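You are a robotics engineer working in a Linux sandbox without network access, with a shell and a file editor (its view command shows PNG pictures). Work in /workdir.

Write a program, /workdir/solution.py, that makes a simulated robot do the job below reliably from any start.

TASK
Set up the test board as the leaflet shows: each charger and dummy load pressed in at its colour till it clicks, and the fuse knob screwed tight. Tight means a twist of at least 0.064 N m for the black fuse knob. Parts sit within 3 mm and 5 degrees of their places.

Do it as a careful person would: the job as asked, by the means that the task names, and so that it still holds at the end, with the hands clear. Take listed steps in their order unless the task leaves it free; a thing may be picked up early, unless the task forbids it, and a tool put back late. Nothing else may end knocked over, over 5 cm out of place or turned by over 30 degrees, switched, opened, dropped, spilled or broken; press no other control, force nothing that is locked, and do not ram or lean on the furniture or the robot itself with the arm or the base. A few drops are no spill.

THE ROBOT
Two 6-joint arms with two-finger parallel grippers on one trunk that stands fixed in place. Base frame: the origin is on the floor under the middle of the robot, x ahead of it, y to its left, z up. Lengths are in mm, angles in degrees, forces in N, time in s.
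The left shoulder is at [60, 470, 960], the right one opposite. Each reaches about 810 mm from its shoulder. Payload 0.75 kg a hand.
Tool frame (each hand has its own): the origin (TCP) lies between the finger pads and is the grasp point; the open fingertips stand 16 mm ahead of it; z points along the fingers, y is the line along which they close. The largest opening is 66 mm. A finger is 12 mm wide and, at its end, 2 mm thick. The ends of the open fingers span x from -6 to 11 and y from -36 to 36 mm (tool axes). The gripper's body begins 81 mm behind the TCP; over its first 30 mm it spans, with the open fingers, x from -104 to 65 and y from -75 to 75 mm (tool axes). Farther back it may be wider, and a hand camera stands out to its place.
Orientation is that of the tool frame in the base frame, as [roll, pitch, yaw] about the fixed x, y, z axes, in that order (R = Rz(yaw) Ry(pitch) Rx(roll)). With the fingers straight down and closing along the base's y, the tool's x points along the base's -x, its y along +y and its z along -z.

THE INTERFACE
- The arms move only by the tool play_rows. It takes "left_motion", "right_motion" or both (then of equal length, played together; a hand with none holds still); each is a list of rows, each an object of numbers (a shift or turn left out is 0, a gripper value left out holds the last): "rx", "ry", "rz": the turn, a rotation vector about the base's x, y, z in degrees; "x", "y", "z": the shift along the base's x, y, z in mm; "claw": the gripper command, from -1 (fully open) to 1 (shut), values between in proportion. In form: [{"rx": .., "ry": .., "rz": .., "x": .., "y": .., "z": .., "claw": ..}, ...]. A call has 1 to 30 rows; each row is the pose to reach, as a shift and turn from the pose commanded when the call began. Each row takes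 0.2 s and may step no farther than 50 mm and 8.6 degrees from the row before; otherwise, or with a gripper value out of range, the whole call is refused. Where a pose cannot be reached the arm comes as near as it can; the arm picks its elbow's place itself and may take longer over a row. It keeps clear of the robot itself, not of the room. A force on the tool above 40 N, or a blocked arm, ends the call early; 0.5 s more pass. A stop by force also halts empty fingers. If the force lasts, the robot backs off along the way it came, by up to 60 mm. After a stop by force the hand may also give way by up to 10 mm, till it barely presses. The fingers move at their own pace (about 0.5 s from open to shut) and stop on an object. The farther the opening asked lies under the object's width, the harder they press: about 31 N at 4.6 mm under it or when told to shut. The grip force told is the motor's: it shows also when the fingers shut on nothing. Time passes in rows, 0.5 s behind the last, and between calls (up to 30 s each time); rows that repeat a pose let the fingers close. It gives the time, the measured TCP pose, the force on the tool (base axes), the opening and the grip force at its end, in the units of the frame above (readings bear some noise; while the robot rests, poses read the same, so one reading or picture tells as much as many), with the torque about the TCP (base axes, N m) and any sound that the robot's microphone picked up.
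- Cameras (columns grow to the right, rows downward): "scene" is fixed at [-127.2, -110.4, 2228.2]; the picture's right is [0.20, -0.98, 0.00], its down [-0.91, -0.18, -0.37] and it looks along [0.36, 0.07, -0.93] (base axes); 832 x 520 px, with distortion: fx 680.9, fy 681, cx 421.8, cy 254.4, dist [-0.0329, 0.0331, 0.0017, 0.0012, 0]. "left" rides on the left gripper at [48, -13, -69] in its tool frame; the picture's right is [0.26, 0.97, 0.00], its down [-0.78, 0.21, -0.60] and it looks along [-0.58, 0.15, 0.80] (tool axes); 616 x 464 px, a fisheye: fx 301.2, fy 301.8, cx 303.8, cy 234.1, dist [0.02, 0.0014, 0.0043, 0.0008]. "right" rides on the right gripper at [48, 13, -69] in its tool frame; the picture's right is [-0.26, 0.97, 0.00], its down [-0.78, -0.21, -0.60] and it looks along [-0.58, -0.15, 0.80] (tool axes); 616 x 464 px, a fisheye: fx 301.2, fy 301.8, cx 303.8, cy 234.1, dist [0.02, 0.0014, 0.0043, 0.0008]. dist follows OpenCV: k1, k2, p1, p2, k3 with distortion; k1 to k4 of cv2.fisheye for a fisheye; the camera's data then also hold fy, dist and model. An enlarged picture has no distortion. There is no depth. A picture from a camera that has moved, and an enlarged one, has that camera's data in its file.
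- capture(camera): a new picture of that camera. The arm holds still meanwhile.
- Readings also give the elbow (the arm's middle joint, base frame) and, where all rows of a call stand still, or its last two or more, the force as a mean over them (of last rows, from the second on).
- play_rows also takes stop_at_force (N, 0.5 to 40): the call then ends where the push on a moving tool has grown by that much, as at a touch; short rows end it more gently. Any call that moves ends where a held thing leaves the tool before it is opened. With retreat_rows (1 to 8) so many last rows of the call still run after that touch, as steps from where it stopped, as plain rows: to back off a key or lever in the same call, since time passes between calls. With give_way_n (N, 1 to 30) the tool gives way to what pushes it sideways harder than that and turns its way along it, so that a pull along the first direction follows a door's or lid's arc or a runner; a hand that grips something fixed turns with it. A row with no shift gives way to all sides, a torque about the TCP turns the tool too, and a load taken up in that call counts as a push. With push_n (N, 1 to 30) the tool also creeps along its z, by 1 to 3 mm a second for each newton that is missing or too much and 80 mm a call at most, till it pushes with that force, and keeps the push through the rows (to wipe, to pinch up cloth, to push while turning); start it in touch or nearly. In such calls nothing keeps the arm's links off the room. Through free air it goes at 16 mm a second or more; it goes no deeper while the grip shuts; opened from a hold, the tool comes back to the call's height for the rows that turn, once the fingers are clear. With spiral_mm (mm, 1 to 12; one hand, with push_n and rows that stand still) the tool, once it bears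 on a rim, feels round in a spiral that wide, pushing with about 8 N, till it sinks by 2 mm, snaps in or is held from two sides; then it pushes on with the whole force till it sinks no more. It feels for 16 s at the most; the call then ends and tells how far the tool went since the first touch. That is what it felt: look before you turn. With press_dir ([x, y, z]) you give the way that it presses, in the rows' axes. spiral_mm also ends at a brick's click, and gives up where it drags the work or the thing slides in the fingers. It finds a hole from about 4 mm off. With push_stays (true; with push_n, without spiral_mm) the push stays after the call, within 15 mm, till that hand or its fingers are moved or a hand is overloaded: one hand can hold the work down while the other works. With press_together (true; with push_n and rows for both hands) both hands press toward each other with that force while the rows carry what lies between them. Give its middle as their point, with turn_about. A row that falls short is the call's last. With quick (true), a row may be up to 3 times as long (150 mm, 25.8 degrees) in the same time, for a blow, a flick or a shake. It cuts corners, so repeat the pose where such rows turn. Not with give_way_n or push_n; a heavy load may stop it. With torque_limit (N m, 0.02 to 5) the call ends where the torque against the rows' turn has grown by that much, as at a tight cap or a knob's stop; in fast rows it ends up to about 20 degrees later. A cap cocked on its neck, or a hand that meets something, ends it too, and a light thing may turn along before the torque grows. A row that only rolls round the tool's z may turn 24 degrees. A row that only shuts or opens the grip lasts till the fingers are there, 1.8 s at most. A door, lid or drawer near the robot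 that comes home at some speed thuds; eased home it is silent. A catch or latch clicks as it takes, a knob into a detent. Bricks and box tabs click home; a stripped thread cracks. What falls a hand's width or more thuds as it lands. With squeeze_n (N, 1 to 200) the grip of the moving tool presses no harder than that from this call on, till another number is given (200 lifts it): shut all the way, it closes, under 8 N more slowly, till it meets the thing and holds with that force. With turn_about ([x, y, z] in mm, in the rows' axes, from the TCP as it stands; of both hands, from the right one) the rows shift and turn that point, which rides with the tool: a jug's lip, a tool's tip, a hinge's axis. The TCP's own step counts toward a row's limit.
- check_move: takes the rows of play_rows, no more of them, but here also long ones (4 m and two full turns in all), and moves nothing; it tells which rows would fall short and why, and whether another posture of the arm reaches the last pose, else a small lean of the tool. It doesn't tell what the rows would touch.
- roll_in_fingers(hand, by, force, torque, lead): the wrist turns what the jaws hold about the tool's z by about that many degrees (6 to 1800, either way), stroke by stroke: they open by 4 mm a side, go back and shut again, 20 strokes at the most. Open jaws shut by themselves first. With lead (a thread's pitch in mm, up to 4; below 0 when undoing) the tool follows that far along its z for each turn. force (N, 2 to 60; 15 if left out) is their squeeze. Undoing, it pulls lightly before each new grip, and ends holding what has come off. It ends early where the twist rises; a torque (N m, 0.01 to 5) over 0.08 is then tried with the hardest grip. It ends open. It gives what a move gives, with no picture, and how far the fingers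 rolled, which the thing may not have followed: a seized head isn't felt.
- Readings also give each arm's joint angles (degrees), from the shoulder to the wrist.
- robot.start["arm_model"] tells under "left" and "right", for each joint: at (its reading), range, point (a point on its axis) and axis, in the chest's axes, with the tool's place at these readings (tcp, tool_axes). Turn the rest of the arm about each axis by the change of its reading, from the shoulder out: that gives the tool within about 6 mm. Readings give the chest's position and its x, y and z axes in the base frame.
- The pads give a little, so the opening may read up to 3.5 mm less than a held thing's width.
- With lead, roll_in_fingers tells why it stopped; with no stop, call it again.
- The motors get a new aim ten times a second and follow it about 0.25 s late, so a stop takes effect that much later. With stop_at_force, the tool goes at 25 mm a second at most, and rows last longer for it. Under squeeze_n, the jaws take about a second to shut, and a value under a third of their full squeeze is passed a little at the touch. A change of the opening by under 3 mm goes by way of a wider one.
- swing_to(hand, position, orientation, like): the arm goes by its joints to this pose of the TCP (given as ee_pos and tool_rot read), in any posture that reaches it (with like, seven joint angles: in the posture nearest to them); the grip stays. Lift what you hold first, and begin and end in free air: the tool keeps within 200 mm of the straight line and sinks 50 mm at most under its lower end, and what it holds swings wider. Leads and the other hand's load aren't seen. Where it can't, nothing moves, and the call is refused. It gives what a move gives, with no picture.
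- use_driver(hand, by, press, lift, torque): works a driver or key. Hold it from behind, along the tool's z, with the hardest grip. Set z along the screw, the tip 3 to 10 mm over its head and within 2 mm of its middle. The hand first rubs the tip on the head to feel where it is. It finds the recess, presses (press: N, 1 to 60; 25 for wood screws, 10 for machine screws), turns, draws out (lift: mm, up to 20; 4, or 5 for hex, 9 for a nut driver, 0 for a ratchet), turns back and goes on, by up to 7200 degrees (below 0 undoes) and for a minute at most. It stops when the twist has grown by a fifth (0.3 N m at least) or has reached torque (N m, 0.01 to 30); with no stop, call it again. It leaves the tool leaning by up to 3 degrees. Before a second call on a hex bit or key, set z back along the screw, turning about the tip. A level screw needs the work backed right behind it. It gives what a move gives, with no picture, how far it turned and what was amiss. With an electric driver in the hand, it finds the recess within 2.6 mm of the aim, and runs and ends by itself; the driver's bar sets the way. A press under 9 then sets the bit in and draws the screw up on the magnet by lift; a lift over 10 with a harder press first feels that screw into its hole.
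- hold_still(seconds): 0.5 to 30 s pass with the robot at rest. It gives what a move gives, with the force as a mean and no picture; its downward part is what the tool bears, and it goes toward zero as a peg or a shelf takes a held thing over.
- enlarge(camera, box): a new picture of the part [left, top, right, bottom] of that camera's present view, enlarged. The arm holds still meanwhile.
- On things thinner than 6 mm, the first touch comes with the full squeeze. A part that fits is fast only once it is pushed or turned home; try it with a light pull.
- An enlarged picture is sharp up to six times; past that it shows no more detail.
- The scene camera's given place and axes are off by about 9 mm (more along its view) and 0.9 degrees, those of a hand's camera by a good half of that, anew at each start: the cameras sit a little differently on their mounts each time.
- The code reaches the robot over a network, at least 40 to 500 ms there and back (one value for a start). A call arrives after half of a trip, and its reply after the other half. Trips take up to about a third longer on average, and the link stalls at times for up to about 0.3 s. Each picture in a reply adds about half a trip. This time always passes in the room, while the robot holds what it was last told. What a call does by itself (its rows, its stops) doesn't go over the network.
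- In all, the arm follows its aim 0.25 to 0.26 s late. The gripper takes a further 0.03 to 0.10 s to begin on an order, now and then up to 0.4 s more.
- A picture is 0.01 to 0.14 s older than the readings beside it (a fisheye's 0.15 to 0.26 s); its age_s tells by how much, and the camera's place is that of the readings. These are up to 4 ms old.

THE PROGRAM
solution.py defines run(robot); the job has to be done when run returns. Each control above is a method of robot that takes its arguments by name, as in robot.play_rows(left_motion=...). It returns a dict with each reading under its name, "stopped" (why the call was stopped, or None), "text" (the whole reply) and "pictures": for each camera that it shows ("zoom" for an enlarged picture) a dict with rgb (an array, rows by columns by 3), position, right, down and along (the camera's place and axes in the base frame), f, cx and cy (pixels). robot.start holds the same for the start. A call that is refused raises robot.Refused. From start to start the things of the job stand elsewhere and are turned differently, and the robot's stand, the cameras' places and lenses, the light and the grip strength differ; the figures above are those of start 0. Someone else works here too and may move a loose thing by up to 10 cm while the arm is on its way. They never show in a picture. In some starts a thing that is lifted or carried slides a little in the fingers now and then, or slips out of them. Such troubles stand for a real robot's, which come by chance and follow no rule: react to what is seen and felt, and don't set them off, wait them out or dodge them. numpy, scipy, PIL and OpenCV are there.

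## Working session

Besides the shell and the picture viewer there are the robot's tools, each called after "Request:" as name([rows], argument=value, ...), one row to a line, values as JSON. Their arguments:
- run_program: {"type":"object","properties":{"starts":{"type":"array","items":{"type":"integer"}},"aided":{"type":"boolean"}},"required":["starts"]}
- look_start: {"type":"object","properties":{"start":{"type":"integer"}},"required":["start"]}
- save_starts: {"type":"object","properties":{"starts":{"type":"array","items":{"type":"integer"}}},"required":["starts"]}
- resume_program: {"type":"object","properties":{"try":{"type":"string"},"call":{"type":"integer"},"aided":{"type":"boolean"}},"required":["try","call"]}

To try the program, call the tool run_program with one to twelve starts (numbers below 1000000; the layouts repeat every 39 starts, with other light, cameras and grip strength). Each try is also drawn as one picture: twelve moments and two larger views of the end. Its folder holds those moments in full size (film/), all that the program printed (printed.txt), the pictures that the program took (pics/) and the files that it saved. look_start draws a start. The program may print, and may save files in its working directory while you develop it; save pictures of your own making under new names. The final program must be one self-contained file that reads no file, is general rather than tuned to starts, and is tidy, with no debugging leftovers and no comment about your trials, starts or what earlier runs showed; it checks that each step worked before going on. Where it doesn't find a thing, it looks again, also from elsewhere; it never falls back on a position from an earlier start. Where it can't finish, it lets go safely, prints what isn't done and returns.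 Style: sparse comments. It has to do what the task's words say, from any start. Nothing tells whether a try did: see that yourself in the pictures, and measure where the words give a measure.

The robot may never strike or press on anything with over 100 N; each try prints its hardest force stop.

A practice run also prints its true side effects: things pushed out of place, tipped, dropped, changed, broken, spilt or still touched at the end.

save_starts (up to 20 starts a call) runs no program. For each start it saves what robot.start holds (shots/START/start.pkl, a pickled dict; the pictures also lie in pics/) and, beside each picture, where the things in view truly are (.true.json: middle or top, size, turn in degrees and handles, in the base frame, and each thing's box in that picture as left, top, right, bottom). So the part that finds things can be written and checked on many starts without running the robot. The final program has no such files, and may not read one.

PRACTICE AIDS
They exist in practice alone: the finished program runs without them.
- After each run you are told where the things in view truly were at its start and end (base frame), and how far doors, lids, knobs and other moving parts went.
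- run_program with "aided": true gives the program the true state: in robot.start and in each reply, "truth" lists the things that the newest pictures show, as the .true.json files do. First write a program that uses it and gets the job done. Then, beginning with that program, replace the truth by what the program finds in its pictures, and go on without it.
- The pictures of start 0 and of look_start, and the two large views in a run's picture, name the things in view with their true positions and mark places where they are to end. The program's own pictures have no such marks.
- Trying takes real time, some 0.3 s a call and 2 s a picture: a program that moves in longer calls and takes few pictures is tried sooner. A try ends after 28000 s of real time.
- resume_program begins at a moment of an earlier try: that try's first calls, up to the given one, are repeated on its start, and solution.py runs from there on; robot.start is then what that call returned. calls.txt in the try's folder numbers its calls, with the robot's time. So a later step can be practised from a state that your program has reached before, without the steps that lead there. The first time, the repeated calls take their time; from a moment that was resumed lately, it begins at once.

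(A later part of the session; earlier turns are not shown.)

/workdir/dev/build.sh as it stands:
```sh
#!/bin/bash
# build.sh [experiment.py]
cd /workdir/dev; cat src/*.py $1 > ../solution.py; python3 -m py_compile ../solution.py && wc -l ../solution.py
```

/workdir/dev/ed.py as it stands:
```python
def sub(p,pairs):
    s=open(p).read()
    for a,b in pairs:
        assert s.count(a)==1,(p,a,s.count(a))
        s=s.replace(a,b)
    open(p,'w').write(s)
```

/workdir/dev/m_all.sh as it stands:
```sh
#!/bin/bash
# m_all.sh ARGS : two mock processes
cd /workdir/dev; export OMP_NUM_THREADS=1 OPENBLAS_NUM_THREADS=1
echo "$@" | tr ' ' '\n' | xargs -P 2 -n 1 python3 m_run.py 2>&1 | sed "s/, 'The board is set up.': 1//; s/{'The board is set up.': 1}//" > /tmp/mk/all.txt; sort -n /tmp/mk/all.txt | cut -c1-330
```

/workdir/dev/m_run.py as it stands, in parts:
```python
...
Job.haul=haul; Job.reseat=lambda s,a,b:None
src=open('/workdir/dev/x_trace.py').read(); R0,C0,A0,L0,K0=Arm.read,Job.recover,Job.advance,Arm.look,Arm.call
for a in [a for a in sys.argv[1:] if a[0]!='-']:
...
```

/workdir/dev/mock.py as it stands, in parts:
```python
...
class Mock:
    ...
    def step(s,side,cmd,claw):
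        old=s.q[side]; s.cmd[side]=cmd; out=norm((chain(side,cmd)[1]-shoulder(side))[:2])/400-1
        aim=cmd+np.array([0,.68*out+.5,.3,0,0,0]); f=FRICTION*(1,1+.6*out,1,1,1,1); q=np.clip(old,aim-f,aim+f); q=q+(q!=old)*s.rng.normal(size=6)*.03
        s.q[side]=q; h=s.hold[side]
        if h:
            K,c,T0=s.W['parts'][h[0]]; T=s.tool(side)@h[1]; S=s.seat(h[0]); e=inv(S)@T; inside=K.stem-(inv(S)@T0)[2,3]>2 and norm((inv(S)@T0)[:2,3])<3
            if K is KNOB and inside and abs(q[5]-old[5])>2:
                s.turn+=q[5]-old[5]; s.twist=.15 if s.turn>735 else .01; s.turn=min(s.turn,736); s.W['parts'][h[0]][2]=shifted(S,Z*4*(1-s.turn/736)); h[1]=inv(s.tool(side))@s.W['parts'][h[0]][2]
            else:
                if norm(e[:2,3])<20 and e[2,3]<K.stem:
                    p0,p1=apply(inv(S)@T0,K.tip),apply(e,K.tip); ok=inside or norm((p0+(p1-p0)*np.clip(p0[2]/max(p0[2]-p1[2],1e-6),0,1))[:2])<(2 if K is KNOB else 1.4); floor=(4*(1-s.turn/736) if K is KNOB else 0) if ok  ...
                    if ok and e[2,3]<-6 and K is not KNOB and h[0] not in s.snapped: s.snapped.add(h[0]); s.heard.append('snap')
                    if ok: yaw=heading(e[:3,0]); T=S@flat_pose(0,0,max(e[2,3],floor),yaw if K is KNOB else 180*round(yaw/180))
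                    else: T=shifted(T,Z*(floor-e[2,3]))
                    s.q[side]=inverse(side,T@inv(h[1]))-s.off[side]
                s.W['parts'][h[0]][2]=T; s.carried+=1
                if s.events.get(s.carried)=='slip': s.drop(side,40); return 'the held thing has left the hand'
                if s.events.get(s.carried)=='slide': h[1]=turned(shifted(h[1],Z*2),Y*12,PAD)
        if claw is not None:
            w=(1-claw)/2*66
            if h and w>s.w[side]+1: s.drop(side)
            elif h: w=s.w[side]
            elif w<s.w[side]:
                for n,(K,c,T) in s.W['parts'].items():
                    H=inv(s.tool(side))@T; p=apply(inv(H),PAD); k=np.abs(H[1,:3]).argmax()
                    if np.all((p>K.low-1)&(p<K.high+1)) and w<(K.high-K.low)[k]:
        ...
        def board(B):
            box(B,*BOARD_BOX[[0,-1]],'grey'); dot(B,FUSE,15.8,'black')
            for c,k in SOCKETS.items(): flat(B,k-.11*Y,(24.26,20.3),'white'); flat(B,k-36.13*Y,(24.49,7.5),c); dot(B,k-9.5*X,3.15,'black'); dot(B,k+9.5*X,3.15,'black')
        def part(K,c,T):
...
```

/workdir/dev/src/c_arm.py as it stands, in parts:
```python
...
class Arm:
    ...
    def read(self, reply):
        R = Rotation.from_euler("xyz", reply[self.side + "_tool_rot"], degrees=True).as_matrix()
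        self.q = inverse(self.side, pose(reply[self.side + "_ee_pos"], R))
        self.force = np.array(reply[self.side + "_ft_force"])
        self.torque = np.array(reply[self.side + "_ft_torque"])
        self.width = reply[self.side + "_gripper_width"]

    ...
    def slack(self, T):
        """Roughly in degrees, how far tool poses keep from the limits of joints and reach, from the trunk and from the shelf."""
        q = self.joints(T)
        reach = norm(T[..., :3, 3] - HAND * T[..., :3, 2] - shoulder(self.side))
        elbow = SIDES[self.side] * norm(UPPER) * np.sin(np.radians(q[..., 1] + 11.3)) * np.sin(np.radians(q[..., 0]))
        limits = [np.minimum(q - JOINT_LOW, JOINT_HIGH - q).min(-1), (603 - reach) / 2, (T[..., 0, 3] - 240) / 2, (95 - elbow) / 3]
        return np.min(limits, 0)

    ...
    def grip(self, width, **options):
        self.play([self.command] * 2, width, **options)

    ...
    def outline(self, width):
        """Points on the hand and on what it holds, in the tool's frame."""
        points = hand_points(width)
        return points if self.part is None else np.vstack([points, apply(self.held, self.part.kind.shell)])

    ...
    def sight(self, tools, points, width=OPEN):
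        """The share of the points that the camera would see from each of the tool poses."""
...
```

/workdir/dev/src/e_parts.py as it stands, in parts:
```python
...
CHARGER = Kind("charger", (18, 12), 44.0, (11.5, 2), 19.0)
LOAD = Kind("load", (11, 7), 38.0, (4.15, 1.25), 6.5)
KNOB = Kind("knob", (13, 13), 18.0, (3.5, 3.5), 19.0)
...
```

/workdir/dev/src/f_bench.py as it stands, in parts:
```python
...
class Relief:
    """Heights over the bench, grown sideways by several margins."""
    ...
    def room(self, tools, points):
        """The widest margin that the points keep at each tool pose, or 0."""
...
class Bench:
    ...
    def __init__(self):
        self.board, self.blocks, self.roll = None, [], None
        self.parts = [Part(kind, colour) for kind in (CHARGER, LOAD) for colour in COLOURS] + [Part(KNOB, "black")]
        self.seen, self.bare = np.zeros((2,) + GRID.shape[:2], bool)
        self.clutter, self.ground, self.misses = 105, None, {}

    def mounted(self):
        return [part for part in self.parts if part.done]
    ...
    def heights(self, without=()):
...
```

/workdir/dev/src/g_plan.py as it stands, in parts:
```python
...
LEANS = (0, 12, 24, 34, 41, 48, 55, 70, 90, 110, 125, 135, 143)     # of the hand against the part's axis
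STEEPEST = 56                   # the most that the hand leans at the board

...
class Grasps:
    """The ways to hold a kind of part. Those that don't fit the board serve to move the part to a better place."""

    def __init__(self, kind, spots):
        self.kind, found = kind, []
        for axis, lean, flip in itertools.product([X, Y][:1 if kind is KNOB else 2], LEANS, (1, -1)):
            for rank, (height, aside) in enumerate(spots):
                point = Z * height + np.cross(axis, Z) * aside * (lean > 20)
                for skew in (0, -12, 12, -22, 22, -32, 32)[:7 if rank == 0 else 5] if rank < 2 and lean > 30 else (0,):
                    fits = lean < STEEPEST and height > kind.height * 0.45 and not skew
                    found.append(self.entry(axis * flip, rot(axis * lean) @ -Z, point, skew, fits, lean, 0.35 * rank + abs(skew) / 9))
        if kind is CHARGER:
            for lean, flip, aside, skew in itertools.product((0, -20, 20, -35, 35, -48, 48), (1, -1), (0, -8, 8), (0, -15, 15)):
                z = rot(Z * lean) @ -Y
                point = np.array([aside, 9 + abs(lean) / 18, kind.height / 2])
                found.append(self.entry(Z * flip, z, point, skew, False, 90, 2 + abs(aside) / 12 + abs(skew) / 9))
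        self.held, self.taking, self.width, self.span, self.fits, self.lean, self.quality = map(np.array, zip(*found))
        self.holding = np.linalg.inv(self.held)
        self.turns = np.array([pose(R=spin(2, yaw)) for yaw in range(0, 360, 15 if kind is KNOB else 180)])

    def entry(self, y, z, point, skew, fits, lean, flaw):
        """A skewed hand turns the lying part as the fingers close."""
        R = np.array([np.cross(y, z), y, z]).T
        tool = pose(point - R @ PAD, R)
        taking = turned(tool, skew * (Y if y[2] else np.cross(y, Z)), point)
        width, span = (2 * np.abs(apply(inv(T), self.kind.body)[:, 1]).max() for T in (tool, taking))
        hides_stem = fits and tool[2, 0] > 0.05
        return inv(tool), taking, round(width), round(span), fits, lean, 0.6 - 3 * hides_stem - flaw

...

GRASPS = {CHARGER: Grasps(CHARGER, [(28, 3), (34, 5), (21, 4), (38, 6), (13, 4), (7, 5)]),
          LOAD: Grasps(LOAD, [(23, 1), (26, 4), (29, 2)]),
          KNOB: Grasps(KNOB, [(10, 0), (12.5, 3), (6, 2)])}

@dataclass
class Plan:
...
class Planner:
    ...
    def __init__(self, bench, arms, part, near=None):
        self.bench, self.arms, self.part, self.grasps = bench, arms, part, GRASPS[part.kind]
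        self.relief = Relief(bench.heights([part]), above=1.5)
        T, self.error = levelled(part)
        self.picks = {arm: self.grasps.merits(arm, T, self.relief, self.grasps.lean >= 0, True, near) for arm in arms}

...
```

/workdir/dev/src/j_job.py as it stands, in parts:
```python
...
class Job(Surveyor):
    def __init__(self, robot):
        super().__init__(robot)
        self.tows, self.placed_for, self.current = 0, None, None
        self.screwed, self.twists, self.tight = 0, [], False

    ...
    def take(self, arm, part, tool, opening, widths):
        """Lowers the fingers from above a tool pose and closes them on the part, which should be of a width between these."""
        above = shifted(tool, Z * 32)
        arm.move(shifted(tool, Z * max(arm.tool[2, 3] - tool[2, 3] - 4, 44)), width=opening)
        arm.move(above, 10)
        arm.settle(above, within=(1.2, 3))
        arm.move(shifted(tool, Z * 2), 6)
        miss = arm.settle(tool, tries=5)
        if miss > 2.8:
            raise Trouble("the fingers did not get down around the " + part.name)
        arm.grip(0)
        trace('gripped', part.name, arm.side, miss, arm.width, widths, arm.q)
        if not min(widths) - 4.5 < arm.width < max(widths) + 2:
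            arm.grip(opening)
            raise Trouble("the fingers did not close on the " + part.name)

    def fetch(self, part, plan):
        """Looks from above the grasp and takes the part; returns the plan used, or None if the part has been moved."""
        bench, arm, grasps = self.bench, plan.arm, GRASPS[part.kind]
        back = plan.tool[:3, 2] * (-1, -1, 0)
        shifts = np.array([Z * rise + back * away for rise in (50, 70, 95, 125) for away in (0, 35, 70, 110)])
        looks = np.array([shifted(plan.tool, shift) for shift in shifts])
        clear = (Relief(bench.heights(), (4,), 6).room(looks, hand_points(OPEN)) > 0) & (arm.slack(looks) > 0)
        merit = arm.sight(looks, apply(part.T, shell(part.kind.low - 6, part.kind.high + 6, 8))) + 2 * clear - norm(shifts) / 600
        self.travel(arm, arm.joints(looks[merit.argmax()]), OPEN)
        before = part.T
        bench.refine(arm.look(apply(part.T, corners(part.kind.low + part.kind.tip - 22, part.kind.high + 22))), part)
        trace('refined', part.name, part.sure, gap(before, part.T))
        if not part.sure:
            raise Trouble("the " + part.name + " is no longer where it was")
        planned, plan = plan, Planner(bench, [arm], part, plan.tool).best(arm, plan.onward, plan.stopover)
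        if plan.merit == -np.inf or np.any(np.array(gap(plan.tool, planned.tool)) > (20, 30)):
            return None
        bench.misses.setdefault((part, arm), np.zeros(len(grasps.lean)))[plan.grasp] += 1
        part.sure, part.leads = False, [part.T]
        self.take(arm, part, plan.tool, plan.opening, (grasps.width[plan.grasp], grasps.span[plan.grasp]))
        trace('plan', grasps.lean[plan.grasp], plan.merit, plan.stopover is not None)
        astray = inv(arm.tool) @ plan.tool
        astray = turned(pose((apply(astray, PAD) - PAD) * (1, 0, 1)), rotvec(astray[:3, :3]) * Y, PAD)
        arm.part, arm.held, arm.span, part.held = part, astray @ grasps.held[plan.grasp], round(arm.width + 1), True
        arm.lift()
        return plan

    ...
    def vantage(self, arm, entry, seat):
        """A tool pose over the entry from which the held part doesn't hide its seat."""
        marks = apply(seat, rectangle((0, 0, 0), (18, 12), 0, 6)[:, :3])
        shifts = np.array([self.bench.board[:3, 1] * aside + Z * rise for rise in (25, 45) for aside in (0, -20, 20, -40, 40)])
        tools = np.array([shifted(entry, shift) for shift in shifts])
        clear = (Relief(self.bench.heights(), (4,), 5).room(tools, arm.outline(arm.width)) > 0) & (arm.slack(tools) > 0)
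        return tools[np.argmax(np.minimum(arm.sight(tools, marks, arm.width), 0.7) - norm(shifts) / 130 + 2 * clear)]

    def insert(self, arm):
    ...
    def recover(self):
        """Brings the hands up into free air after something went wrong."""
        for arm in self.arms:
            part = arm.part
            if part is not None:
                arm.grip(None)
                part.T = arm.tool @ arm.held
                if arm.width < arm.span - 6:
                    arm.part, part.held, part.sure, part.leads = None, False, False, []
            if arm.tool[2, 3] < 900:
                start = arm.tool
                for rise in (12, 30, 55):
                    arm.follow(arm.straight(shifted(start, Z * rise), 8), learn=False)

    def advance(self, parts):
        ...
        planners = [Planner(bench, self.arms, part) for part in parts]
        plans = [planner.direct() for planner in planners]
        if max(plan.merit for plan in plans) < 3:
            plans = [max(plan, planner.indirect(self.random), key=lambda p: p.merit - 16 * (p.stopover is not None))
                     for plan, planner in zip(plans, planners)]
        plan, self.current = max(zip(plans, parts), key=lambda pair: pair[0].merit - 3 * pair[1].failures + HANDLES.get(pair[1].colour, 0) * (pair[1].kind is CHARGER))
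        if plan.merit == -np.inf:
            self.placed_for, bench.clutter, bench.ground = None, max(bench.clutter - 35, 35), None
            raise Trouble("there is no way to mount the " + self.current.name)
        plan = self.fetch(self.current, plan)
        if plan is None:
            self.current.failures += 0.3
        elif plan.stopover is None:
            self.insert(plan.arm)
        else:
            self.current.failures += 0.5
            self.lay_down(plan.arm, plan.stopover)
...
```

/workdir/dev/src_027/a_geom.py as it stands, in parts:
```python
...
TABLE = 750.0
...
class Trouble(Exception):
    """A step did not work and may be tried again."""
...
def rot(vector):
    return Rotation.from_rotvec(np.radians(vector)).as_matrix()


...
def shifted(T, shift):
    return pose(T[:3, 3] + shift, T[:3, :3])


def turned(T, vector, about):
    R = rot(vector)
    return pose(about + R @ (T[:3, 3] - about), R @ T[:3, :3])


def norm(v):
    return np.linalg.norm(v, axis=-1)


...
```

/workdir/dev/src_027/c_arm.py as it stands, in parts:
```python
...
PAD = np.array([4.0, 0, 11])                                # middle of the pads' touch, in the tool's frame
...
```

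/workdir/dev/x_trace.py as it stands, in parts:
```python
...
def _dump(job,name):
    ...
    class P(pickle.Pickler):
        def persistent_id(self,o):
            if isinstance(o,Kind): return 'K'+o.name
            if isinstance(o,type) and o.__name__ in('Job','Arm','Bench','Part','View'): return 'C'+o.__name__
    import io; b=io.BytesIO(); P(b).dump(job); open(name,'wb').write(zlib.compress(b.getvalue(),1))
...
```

```bash
cd /workdir/dev; python3 - <<'EOF'
from ed import sub
s=open('src/g_plan.py').read()
a=s.index('    def __init__(self, kind, spots):'); b=s.index('        self.held, self.taking, self.width')
s=s[:a]+'''    def __init__(self, kind, random=None):
        """With a random generator, the grasps that don't fit the board are varied a little."""
        self.kind, self.random, found = kind, random, []
        for axis, lean, flip in itertools.product([X, Y][:1 if kind is KNOB else 2], LEANS, (1, -1)):
            for rank, (height, aside) in enumerate(SPOTS[kind]):
                point = Z * height + np.cross(axis, Z) * aside * (lean > 20)
                nearest = lean > 30 and rank in ((0, 1) if lean < 120 else (0, len(SPOTS[kind]) - 1))
                for skew in (0, -12, 12, -22, 22, -32, 32) if nearest else (0,):
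                    fits = lean < STEEPEST and height > kind.height * 0.45 and not skew
                    found.append(self.entry(axis * flip, rot(axis * lean) @ -Z, point, skew, fits, lean, 0.35 * rank + abs(skew) / 9))
        if kind is CHARGER:
            for lean, flip, aside, skew in itertools.product((0, -20, 20, -35, 35, -42, 42, -48, 48), (1, -1), (0, -8, 8), (0, -15, 15)):
                point = np.array([aside, 9 + abs(lean) / 18, kind.height / 2])
                found.append(self.entry(Z * flip, rot(Z * lean) @ -Y, point, skew, False, 90, 2 + abs(aside) / 12 + abs(skew) / 9))
'''+s[b:]
a=s.index('GRASPS = {CHARGER'); b=s.index('@dataclass')
s=s[:a]+s[b:]
open('src/g_plan.py','w').write(s)
sub('src/g_plan.py',[('''STEEPEST = 56 ''','''SPOTS = {CHARGER: [(28, 3), (34, 5), (21, 4), (38, 6), (13, 4), (7, 5)],        # where the pads touch: how high, and how far aside
         LOAD: [(23, 1), (26, 4), (29, 2)], KNOB: [(10, 0), (12.5, 3), (6, 2)]}
STEEPEST = 56 '''),
('''        R = np.array([np.cross(y, z), y, z]).T
''','''        if self.random is not None and not fits:
            z, skew = rot(y * self.random.uniform(-6, 6)) @ z, skew + self.random.uniform(-6, 6)
            point = point + np.cross(y, self.random.uniform(-2, 2, 3))
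        R = np.array([np.cross(y, z), y, z]).T
'''),
('part, GRASPS[part.kind]','part, bench.grasps[part.kind]'),
])
sub('src/f_bench.py',[('''        self.clutter, self.ground, self.misses = 105, None, {}
''','''        self.clutter, self.ground, self.misses = 105, None, {}
        self.grasps = {kind: Grasps(kind) for kind in SPOTS}
''')])
s=open('src/h_tow.py').read().replace('GRASPS[','self.bench.grasps['); open('src/h_tow.py','w').write(s)
sub('src/j_job.py',[('plan.arm, GRASPS[part.kind]','plan.arm, self.bench.grasps[part.kind]'),
('''            raise Trouble("there is no way to mount''','''            bench.grasps[self.current.kind] = Grasps(self.current.kind, self.random)
            raise Trouble("there is no way to mount''')])
sub('x_trace.py',[("('Job','Arm','Bench','Part','View')","('Job','Arm','Bench','Part','View','Grasps')")])
EOF
grep -n GRASPS src/*.py; time ./m_all.sh 26 34 38 8 29 33; for s in 26 34 38 8 29 33; do echo == $s; grep -v haul /tmp/mk/$s/trace.txt | grep HIT | awk '{k=$1 $3; if (k!=l) print; l=k}' | cut -c1-200; done; grep -v HIT /tmp/mk/8/trace.txt | grep -E "tow|cost|TROUBLE|gripped|seat|found" | cut -c1-150
```

```text
8 OK  cpu 46 t 818 pics 54 tows 3 grips 17  
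26 OK  cpu 45 t 782 pics 53 tows 2 grips 16  
29 OK  cpu 54 t 708 pics 52 tows 2 grips 16 {'block': 2} {'there is no way to mount blue charger': 1}
33 OK  cpu 40 t 632 pics 48 tows 1 grips 14  
34 OK  cpu 39 t 637 pics 48 tows 1 grips 14  {'there is no way to mount blue charger': 1}
38 OK  cpu 36 t 659 pics 49 tows 1 grips 14 {'table': 8} 
== 26
== 34
== 38
527 HIT ['table'] right [ 717.65 -263.35 779.04] ['_c', 'play', 'grip', 'take', 'fetch', 'advance']
536 HIT ['table'] right [ 352.11 -122.59 780.16] ['_c', 'play', 'follow', 'go', 'move', 'lay_down']
538 HIT ['table'] right [ 352.11 -122.59 780.16] ['_c', 'play', 'relax', 'let_go', 'release', 'lay_down']
566 HIT ['table'] left [ 353.89 -112.76 772.74] ['_c', 'play', 'grip', 'take', 'fetch', 'advance']
== 8
== 29
381 HIT ['block'] left [601.81 401.22 776.81] ['_c', 'play', 'grip', 'take', 'fetch', 'advance']
== 33
119 gripped green charger left 0.15 23.00 (24 24) [ -23.26 18.81 116.73 14.3 50.1 -122.99]
127 seat 0.95 285 [-0.17 -0.14 -0.07] [-0.02 -0.06 -0.03]
143 cost now 112.43
143 tow 85.83 green charger right 5 [498.19 45.57 795. ] [467.05 -5.72 795. ] -0.83
160 gripped green charger right 0.28 35.00 [np.float64(36.0)] [ 47.05 53.1 54.9 13.32 39.27 -22.81]
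180 found [392.82 45.95 -41.19]
180 cost now 80.24
192 gripped white charger left 0.16 35.00 (36 36) [ -6.01 15.15 121.99 0.12 43.07 -5.9 ]
198 seat 0.95 285 [ 0.17 0.2 -0.13] [-0.03 -0.02 -0. ]
213 cost now 80.24
213 tow 34.31 white charger left 11 [331.68 112.74 795. ] [321.04 262.37 795. ] -1.00
222 gripped white charger left 0.43 35.00 [np.float64(36.0)] [ -52.29 28.36 94.26 -0. 57.38 -101.09]
244 found [359.84 180.79 -58.16]
244 cost now 27.82
244 tow 25.31 green charger right 11 [415.81 109.61 795. ] [290.75 26.79 795. ] -0.83
264 gripped green charger right 0.67 35.00 [np.float64(36.0)] [ 64.02 56.27 49.17 -23.79 47.49 -135.79]
301 found [278.35 116.45 -88.36]
301 cost now 18.70
322 gripped red charger left 0.22 35.00 (36 36) [-10.44 42.21 90.92 -38. 63.43 -51.75]
338 seat 0.95 285 [-0.23 0. 0.01] [-0.01 -0.02 0.01]
354 cost now 18.27
368 gripped yellow charger left 0.08 35.00 (36 36) [ 14.47 18.23 128.24 -0. 33.53 62.57]
400 gripped yellow charger left 0.27 35.00 (36 36) [-25.14 51.66 79.24 -49.57 73.33 -49.6 ]
415 seat 0.95 285 [-0.27 0.13 0.1 ] [-0.01 -0.02 -0.02]
448 gripped blue charger left 0.54 43.00 (44 44) [-10.06 51.71 61.28 -0.06 66.73 -33.33]
482 gripped blue charger left 0.08 35.00 (36 36) [-38.28 40.78 104.34 103.74 28.8 47.21]
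491 seat 0.95 285 [-0.28 0.15 -0.12] [ 0.02 -0.02 0.02]
506 cost now 10.27
532 gripped green load right 0.14 21.00 (22 22) [ 41.1 32.84 91.64 -0.09 55.59 -134.85]
537 seat 0.95 126 [-0.16 -0.04 0.24] [ 0.15 0.07 179.96]
561 gripped yellow load right 0.10 13.00 (14 14) [ 23.74 22.56 114.78 37.04 37.1 -91.72]
567 seat 0.96 114 [-0.1 -0.02 0.08] [ -0.03 0.01 179.96]
592 gripped blue load right 0.19 13.00 (14 14) [ 34.83 20.48 123.77 65.47 28.49 -108.27]
600 seat 0.95 62 [-0.25 0.09 -0.04] [ 0.31 -0.02 -179.98]
624 gripped white load right 0.25 13.00 (14 14) [ 21.65 35.47 98.62 59.87 43.32 -108.98]
631 seat 0.97 29 [-0.32 -0.04 0.13] [ 0.02 -0.08 -0.04]
656 gripped red load right 0.17 13.00 (14 23) [ 55.93 39.91 91.7 -27.77 82.94 -13.06]
695 gripped red load left 0.40 13.00 (14 14) [ -56.67 53.05 71.73 49.39 60.95 -110.87]
703 seat 0.97 36 [-0.12 -0.05 0.13] [ 0.01 0.04 -0.06]
716 cost now 0.00
733 gripped black knob right 0.13 25.00 (26 26) [ 35.37 52.4 61.69 -10.64 43.26 24.27]
739 seat 0.95 285 [-0.16 -0.02 0.1 ] [ 0.01 0.02 -0.01]
real	2m14.141s
user	4m5.655s
sys	0m3.777s
```

```bash
cd /workdir/dev; python3 - <<'EOF'
from ed import sub
sub('src/j_job.py',[('''        shifts = np.array([self.bench.board[:3, 1] * aside + Z * rise for rise in (25, 45) for aside in (0, -20, 20, -40, 40)])
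        tools = np.array([shifted(entry, shift) for shift in shifts])
        clear = (Relief(self.bench.heights(), (4,), 5).room(tools, arm.outline(arm.width)) > 0) & (arm.slack(tools) > 0)
        return tools[np.argmax(np.minimum(arm.sight(tools, marks, arm.width), 0.7) - norm(shifts) / 130 + 2 * clear)]
''','''        shifts = np.array(list(itertools.product((0, -30, 30), (0, -20, 20, -40, 40), (25, 45, 70)))) @ self.bench.board[:3, :3].T
        ways = np.array([[shifted(entry, Z * 22 + (shift - Z * 22) * share) for shift in shifts] for share in (1, 0.66, 0.33)])
        clear = (Relief(self.bench.heights(), (2,), 5).room(ways, arm.outline(arm.width)) > 0) & (arm.slack(ways) > 0)
        return ways[0, np.argmax(np.minimum(arm.sight(ways[0], marks, arm.width), 0.7) - norm(shifts) / 160 + 2 * clear.all(0))]
'''),
('''                    arm.part, part.held, part.sure, part.leads = None, False, False, []
''','''                    arm.part, part.held, part.sure, part.leads = None, False, False, []
                    part.T[2, 3] = TABLE
''')])
EOF
time ./m_all.sh 8 25:d200:s100:d420 9:d150:d330:s500 12:d60:s250:d600; grep -E "seat" /tmp/mk/8/trace.txt | cut -c1-100
```

```text
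8 OK  cpu 47 t 820 pics 54 tows 3 grips 17  
9:d150:d330:s500 BAD cpu 64 t 840 pics 87 tows 0 grips 15 {'board': 11, 'table': 5} {'arm was stopped: held thing has left hand': 2, 'arm cannot follow that line': 1, 'seat of red load was not where it should be': 11, 'The red charger has left its seat.': 1, 'there is no way to mount red charger': 8, 'Not done: red charger is no
12:d60:s250:d600 BAD cpu 133 t 1668 pics 150 tows 1 grips 24 {'board': 262, 'white charger': 9, 'table': 55, 'green charger': 85} {'seat of yellow load was not where it should be': 11, 'seat of red load was not where it should be': 11, 'The white load has left its seat.': 1, 'The yellow charger has left its seat.': 1, 'The red c
25:d200:s100:d420 OK  cpu 56 t 868 pics 70 tows 0 grips 19  {'red charger did not find its hole': 1, 'arm was stopped: held thing has left hand': 2}
127 seat 0.95 285 [-0.17 -0.14 -0.07] [-0.02 -0.06 -0.03]
198 seat 0.95 285 [ 0.17 0.2 -0.13] [-0.03 -0.02 -0. ]
338 seat 0.95 285 [-0.23 0. 0.01] [-0.01 -0.02 0.01]
415 seat 0.95 285 [-0.27 0.13 0.1 ] [-0.01 -0.02 -0.02]
492 seat 0.95 285 [-0.28 0.15 -0.12] [ 0.02 -0.02 0.02]
540 seat 0.95 144 [-0.16 -0.04 0.24] [ 0.15 0.07 179.96]
571 seat 0.96 112 [-0.1 -0.02 0.08] [ -0.03 0.01 179.96]
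603 seat 0.95 58 [-0.25 0.09 -0.04] [ 0.31 -0.02 -179.98]
634 seat 0.97 31 [-0.32 -0.04 0.13] [ 0.02 -0.08 -0.04]
704 seat 0.96 108 [-0.12 -0.05 0.13] [ 0.01 0.04 -0.06]
740 seat 0.95 285 [-0.16 -0.02 0.1 ] [ 0.01 0.02 -0.01]
real	3m10.582s
user	4m48.948s
sys	0m3.013s
```

```bash
cd /workdir/dev; cut -c1-170 /tmp/mk/9/trace.txt | head -70; echo; cut -c1-170 /tmp/mk/12/trace.txt | head -50
```

```text
72 --- advance wall 4 cpu 5
101 refined red charger True (0.82 1.25)
109 gripped red charger left 0.26 23.00 (24 24) [ 0.25 38.84 95. -56.43 62.58 125.76]
109 plan 48 7.87 False
118 held red charger 0.95 285 [ 0.44 -0.01 -0.66] [-133.34 -0.08 -120.81]
118 seat 0.95 285 [-0.04 -0.03 -0.08] [-0.03 0.02 0.02]
121 hover 0.36 [ 0.99 -0.47 3.99] [-46.09 58.03 47.04 26.28 31.03 -35.4 ]
123 in [-0.15 0.03 -5.04]
124 down 8 [-0.15 0.04 -8.44]
126 down 19.00 [ -0.15 0.04 -18.94]
126 HIT ['table', 'board'] left [578.55 -1.87 785.63] ['_c', 'play', 'press', 'insert', 'advance', '_a']
126 HIT ['table', 'board'] left [578.58 -1.85 785.64] ['_c', 'play', 'press', 'insert', 'advance', '_a']
128 SOUND ['heard: snap']
128 pressed 13 True
128 home True [-20.71 7.6 -67.11]
128 HIT ['table', 'board'] left [578.36 -1.52 785.33] ['_c', 'play', 'relax', 'let_go', 'release', 'insert']
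128 HIT ['table', 'board'] left [578.36 -1.5 785.32] ['_c', 'play', 'relax', 'let_go', 'release', 'insert']
128 HIT ['table', 'board'] left [578.31 -1.31 785.2 ] ['_c', 'play', 'relax', 'let_go', 'release', 'insert']
130 HIT ['board'] left [578.31 -1.31 785.2 ] ['_c', 'play', 'grip', 'let_go', 'release', 'insert']
130 HIT ['board'] left [578.31 -1.31 785.2 ] ['_c', 'play', 'grip', 'let_go', 'release', 'insert']
131 HIT ['board'] left [577.89 -1.33 788.62] ['_c', 'play', 'follow', 'go', 'lift', 'let_go']
131 HIT ['board'] left [578.09 -1.37 794.45] ['_c', 'play', 'follow', 'go', 'lift', 'let_go']
131 HIT ['board'] left [578.18 -1.61 800.83] ['_c', 'play', 'follow', 'go', 'lift', 'let_go']
131 HIT ['board'] left [578.12 -1.37 807.49] ['_c', 'play', 'follow', 'go', 'lift', 'let_go']
133 --- advance wall 7 cpu 8
133 cost now 7.41
142 refined white charger True (0.87 0.52)
149 gripped white charger left 0.31 23.00 (24 24) [ -27.87 32.57 99.25 31.89 69.23 -135.1 ]
149 plan 34 9.88 False
158 held white charger 0.95 285 [0.28 0.17 0.19] [ 0.05 0.02 -0.1 ]
158 seat 0.95 285 [ 0.07 -0.08 0.08] [ 0.02 -0.01 -0.01]
162 hover 0.32 [-0.76 0.12 3.28] [-46.84 49.85 56.73 15.9 41.68 -27.91]
163 in [ 0.35 -0.15 -5.24]
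165 down 8 [ 0.35 -0.15 -8.24]
166 down 19.00 [ 0.35 -0.15 -18.84]
169 SOUND ['heard: snap']
169 pressed 13 True
169 home True [ 0.35 -0.15 -19.14]
174 --- advance wall 11 cpu 11
174 cost now 7.41
179 refined yellow charger True (0.51 0.55)
186 gripped yellow charger left 0.26 35.00 (36 36) [ 6.46 56.12 62.07 -8.23 95.79 -12.6 ]
186 plan 55 8.47 False
187 STOP the held thing has left the hand
187 TROUBLE the arm was stopped: the held thing has left the hand
193 --- advance wall 16 cpu 16
202 held yellow charger 0.95 285 [ 299.55 -70.37 -294.98] [-163.85 -18.62 29.1 ]
202 seat 0.95 285 [-0.02 -0.04 -0.12] [ 0.03 0.01 -0.02]
212 held yellow charger 0.95 285 [-307.88 -62.07 519.39] [-138.11 -0.4 -96.36]
212 TROUBLE the arm cannot follow that line
213 --- advance wall 16 cpu 17
217 held yellow charger 0.95 285 [-52.93 272.14 154.05] [-39.53 -0.24 -27.55]
225 --- advance wall 17 cpu 17
234 refined blue charger True (0.37 0.76)
241 gripped blue charger left 0.25 35.00 (36 36) [-11.78 56.3 61.36 -40.01 61.88 -80.48]
241 plan 55 6.33 False
254 held blue charger 0.95 285 [-0.3 0.16 -0.05] [-147.1 -0.06 -103.68]
254 seat 0.95 285 [-0.12 0.09 0.05] [-0.01 -0.02 -0. ]
258 hover 0.53 [ 0.9 -0.22 3.41] [-28.4 61.89 42.08 -55.66 81.72 101.15]
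259 in [ 0.25 -0.06 -4.28]
261 down 8 [ 0.25 -0.06 -7.28]
262 down 19.00 [ 0.25 -0.06 -18.98]
265 SOUND ['heard: snap']
265 pressed 13 True
265 home True [ 0.25 -0.06 -18.98]
270 --- advance wall 19 cpu 19
275 refined yellow charger True (0.81 1.07)
282 gripped yellow charger left 0.44 35.00 (36 36) [-11.87 33.24 110.74 65.17 31.63 68.16]
282 plan 55 6.39 False
290 held yellow charger 0.95 285 [-0.22 0.07 0.34] [147.05 0.29 103.71]

73 --- advance wall 4 cpu 5
98 refined red charger True (0.85 0.43)
105 gripped red charger left 0.12 23.00 (24 24) [ -4.59 34.77 94.94 -42.4 55.52 111.57]
105 plan 34 8.92 False
114 held red charger 0.95 285 [-0.6 -0.01 0.29] [-100.21 -0.48 -149.27]
114 seat 0.95 285 [-0.09 0.06 -0.1 ] [ 0.03 0.02 -0.01]
118 hover 0.17 [ 0.51 -0.69 3.76] [-42.52 60.09 36.56 28.02 62.26 -57.38]
119 in [ 0.06 0.07 -5.44]
121 down 8 [ 0.06 0.07 -7.84]
122 down 19.00 [ 0.06 0.06 -19.04]
123 STOP the held thing has left the hand
123 SOUND ['heard: snap']
123 pressed 13 True
123 home True [ 0.06 0.06 -19.04]
128 --- advance wall 10 cpu 10
128 cost now 25.63
133 refined green charger True (0.97 0.97)
140 gripped green charger left 0.11 35.00 (36 36) [-20.11 37.57 101.31 -33.27 64.55 -38.95]
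140 plan 55 8.78 False
149 held green charger 0.95 285 [-0.3 0.14 -0.62] [147.58 -0.28 102.97]
149 seat 0.95 285 [-0.07 0.3 -0.02] [-0.02 0. -0.01]
152 hover 0.21 [ 0.89 -0.82 3.47] [-39.04 26.77 113.97 -98.72 35.92 130.51]
154 in [ 0.13 -0.25 -4.54]
155 down 8 [ 0.13 -0.25 -7.54]
157 down 19.00 [ 0.13 -0.24 -18.74]
159 SOUND ['heard: snap']
159 pressed 13 True
159 home True [ 0.13 -0.24 -18.94]
165 --- advance wall 14 cpu 13
165 cost now 24.69
165 tow 11.35 green charger right 10 [371.57 59.6 795. ] [337.19 -70.9 795. ] -0.91
182 gripped green charger right 0.20 35.00 [np.float64(36.0)] [ 54.18 48.34 60.65 19.71 54.15 -51.07]
196 HIT ['green charger'] right [364.17 27. 834.66] ['_c', 'play', 'follow', 'haul', 'place_board', 'advance']
196 HIT ['green charger'] right [360.97 12.11 834.05] ['_c', 'play', 'follow', 'haul', 'place_board', 'advance']
196 HIT ['green charger'] right [360.86 12.43 835. ] ['_c', 'play', 'follow', 'haul', 'place_board', 'advance']
196 HIT ['green charger'] right [347.17 -46.18 834.16] ['_c', 'play', 'follow', 'haul', 'place_board', 'advance']
196 HIT ['green charger'] right [338.59 -74.85 834.11] ['_c', 'play', 'follow', 'haul', 'place_board', 'advance']
199 expected [ 410.63 -17.92 -150.53]
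203 found [ 410.96 -18.3 -150.94]
203 cost now 4.98
216 refined white charger True (0.99 0.54)
222 gripped white charger left 0.83 35.00 (36 36) [-13.85 16.7 118.4 5.17 33.45 -17.98]
222 plan 12 8.17 False
229 held white charger 0.95 285 [ 0.49 0.01 -0.16] [-0.02 0.19 0.07]
229 seat 0.95 285 [-0.02 -0.13 -0.26] [ 0. -0.02 -0. ]
233 hover 0.41 [0.01 0.78 2.88] [-45.22 60.61 28.65 -3.42 79.23 16.19]
235 in [-0.08 -0.14 -5.31]
236 down 8 [-0.08 -0.14 -8.91]
238 down 19.00 [ -0.08 -0.14 -18.91]
240 SOUND ['heard: snap']
```

```bash
cd /workdir/dev; python3 - <<'EOF'
from ed import sub
sub('src/j_job.py',[('arm.grip(None)','arm.grip(0)')])
sub('mock.py',[("if norm(e[:2,3])<20 and e[2,3]<K.stem:","if (norm(e[:2,3])<20 or inside) and e[2,3]<K.stem:"),
("s.W['parts'][h[0]][2]=T; s.carried+=1","s.W['parts'][h[0]][2]=T; up=T[2,3]>830 and e[2,3]>K.stem+5; s.carried+=up"),
("if s.events.get(s.carried)=='slip':","if up and s.events.get(s.carried)=='slip':"),("if s.events.get(s.carried)=='slide': h[1]=turned(shifted(h[1],Z*2),Y*12,PAD)","if up and s.events.get(s.carried)=='slide': h[1]=turned(shifted(h[1],Z*3),Y*6,PAD)")])
EOF
time ./m_all.sh 9:d50:d230:s300 12:d30:s150:d400 5:d10:d160:d330 13:d130:d300:d420
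```

```text
5:d10:d160:d330 OK  cpu 100 t 769 pics 60 tows 1 grips 17  {'arm was stopped: held thing has left hand': 2}
9:d50:d230:s300 OK  cpu 54 t 734 pics 58 tows 0 grips 16  {'arm was stopped: held thing has left hand': 2}
12:d30:s150:d400 OK  cpu 57 t 686 pics 49 tows 1 grips 14  {'arm was stopped: held thing has left hand': 1, 'yellow load did not go home': 1}
13:d130:d300:d420 OK  cpu 73 t 749 pics 58 tows 1 grips 17  {'arm was stopped: held thing has left hand': 2}
real	2m36.414s
user	4m41.778s
sys	0m2.207s
```

```bash
cd /workdir/dev; ./build.sh x_trace.py
```

```text
2106 ../solution.py
```

Request:
run_program(starts=[112])

```text
start 112: the program ran to its end; ended at 875 s after 464 calls; force stops 0; side effects: none; picture: runs/032_start112/film.png
truly, at the start (base frame, mm): test board middle [503.0, -28.0, 772.0], turned 173.0 degrees; red charger middle [588.0, 182.0, 762.0], turned -58.0 degrees; red dummy load middle [511.0, -365.0, 792.0], turned -59.0 degrees; white charger middle [493.0, 358.0, 788.0], turned -95.0 degrees; white dummy load middle [590.0, -239.0, 792.0], turned -59.0 degrees; blue charger middle [712.0, 159.0, 762.0], turned -141.0 degrees; blue dummy load middle [476.0, -307.0, 792.0], turned -59.0 degrees; yellow charger middle [558.0, 352.0, 788.0], turned -95.0 degrees; yellow dummy load middle [568.0, -331.0, 792.0], turned -59.0 degrees; green charger middle [480.0, 182.0, 762.0], turned 137.0 degrees; green dummy load middle [533.0, -273.0, 792.0], turned -59.0 degrees; black fuse knob middle [624.0, -297.0, 775.0], turned -59.0 degrees; load block middle [550.0, -302.0, 763.0], turned -59.0 degrees; charger block middle [556.0, 318.0, 763.0], turned -95.0 degrees
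truly, at the end (base frame, mm): test board middle [441.0, 6.0, 772.0], turned 166.0 degrees; red charger middle [584.0, -40.0, 808.0], turned 166.0 degrees; red dummy load middle [583.0, -39.0, 855.0], turned -15.0 degrees; white charger middle [526.0, -25.0, 808.0], turned -14.0 degrees; white dummy load middle [526.0, -25.0, 855.0], turned -14.0 degrees; blue charger middle [468.0, -11.0, 808.0], turned -14.0 degrees; blue dummy load middle [468.0, -11.0, 855.0], turned -14.0 degrees; yellow charger middle [410.0, 4.0, 808.0], turned -14.0 degrees; yellow dummy load middle [410.0, 4.0, 855.0], turned -14.0 degrees; green charger middle [351.0, 19.0, 808.0], turned -14.0 degrees; green dummy load middle [352.0, 18.0, 855.0], turned -13.0 degrees; black fuse knob middle [290.0, 34.0, 795.0], turned -118.0 degrees; free end of the full spare tape roll middle [374.0, 690.0, 984.0], turned to 0.0 degrees (shut -10.0, open 178.0); full spare tape roll middle [360.0, 750.0, 984.0], turned -90.0 degrees
truly, parts that move: free end of the full spare tape roll turns from -10 (shut) to 178 (open) degrees: 0 at the start, 0 to 0 on the way, 0 at the end; twelve volt two amp adapter box lid turns from 0 (shut) to 170 (open) degrees: -0 at the start, -0 to -0 on the way, -0 at the end; flat adapter box lid turns from 0 (shut) to 170 (open) degrees: -0 at the start, -0 to -0 on the way, -0 at the end; gashed adapter box lid turns from 0 (shut) to 170 (open) degrees: -0 at the start, -0 to -0 on the way, -0 at the end; long box lid turns from 0 (shut) to 170 (open) degrees: -0 at the start, -0 to -0 on the way, -0 at the end; small flat box lid turns from 0 (shut) to 170 (open) degrees: -0 at the start, -0 to -0 on the way, -0 at the end; free end of the packing tape roll turns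 from -10 (shut) to 178 (open) degrees: 0 at the start, 0 to 0 on the way, 0 at the end
Trying again: the white charger did not find its hole
Trying again: the fingers did not get down around the red charger
Trying again: the white load did not go home
Trying again: the black knob did not go home
The board is set up.
```

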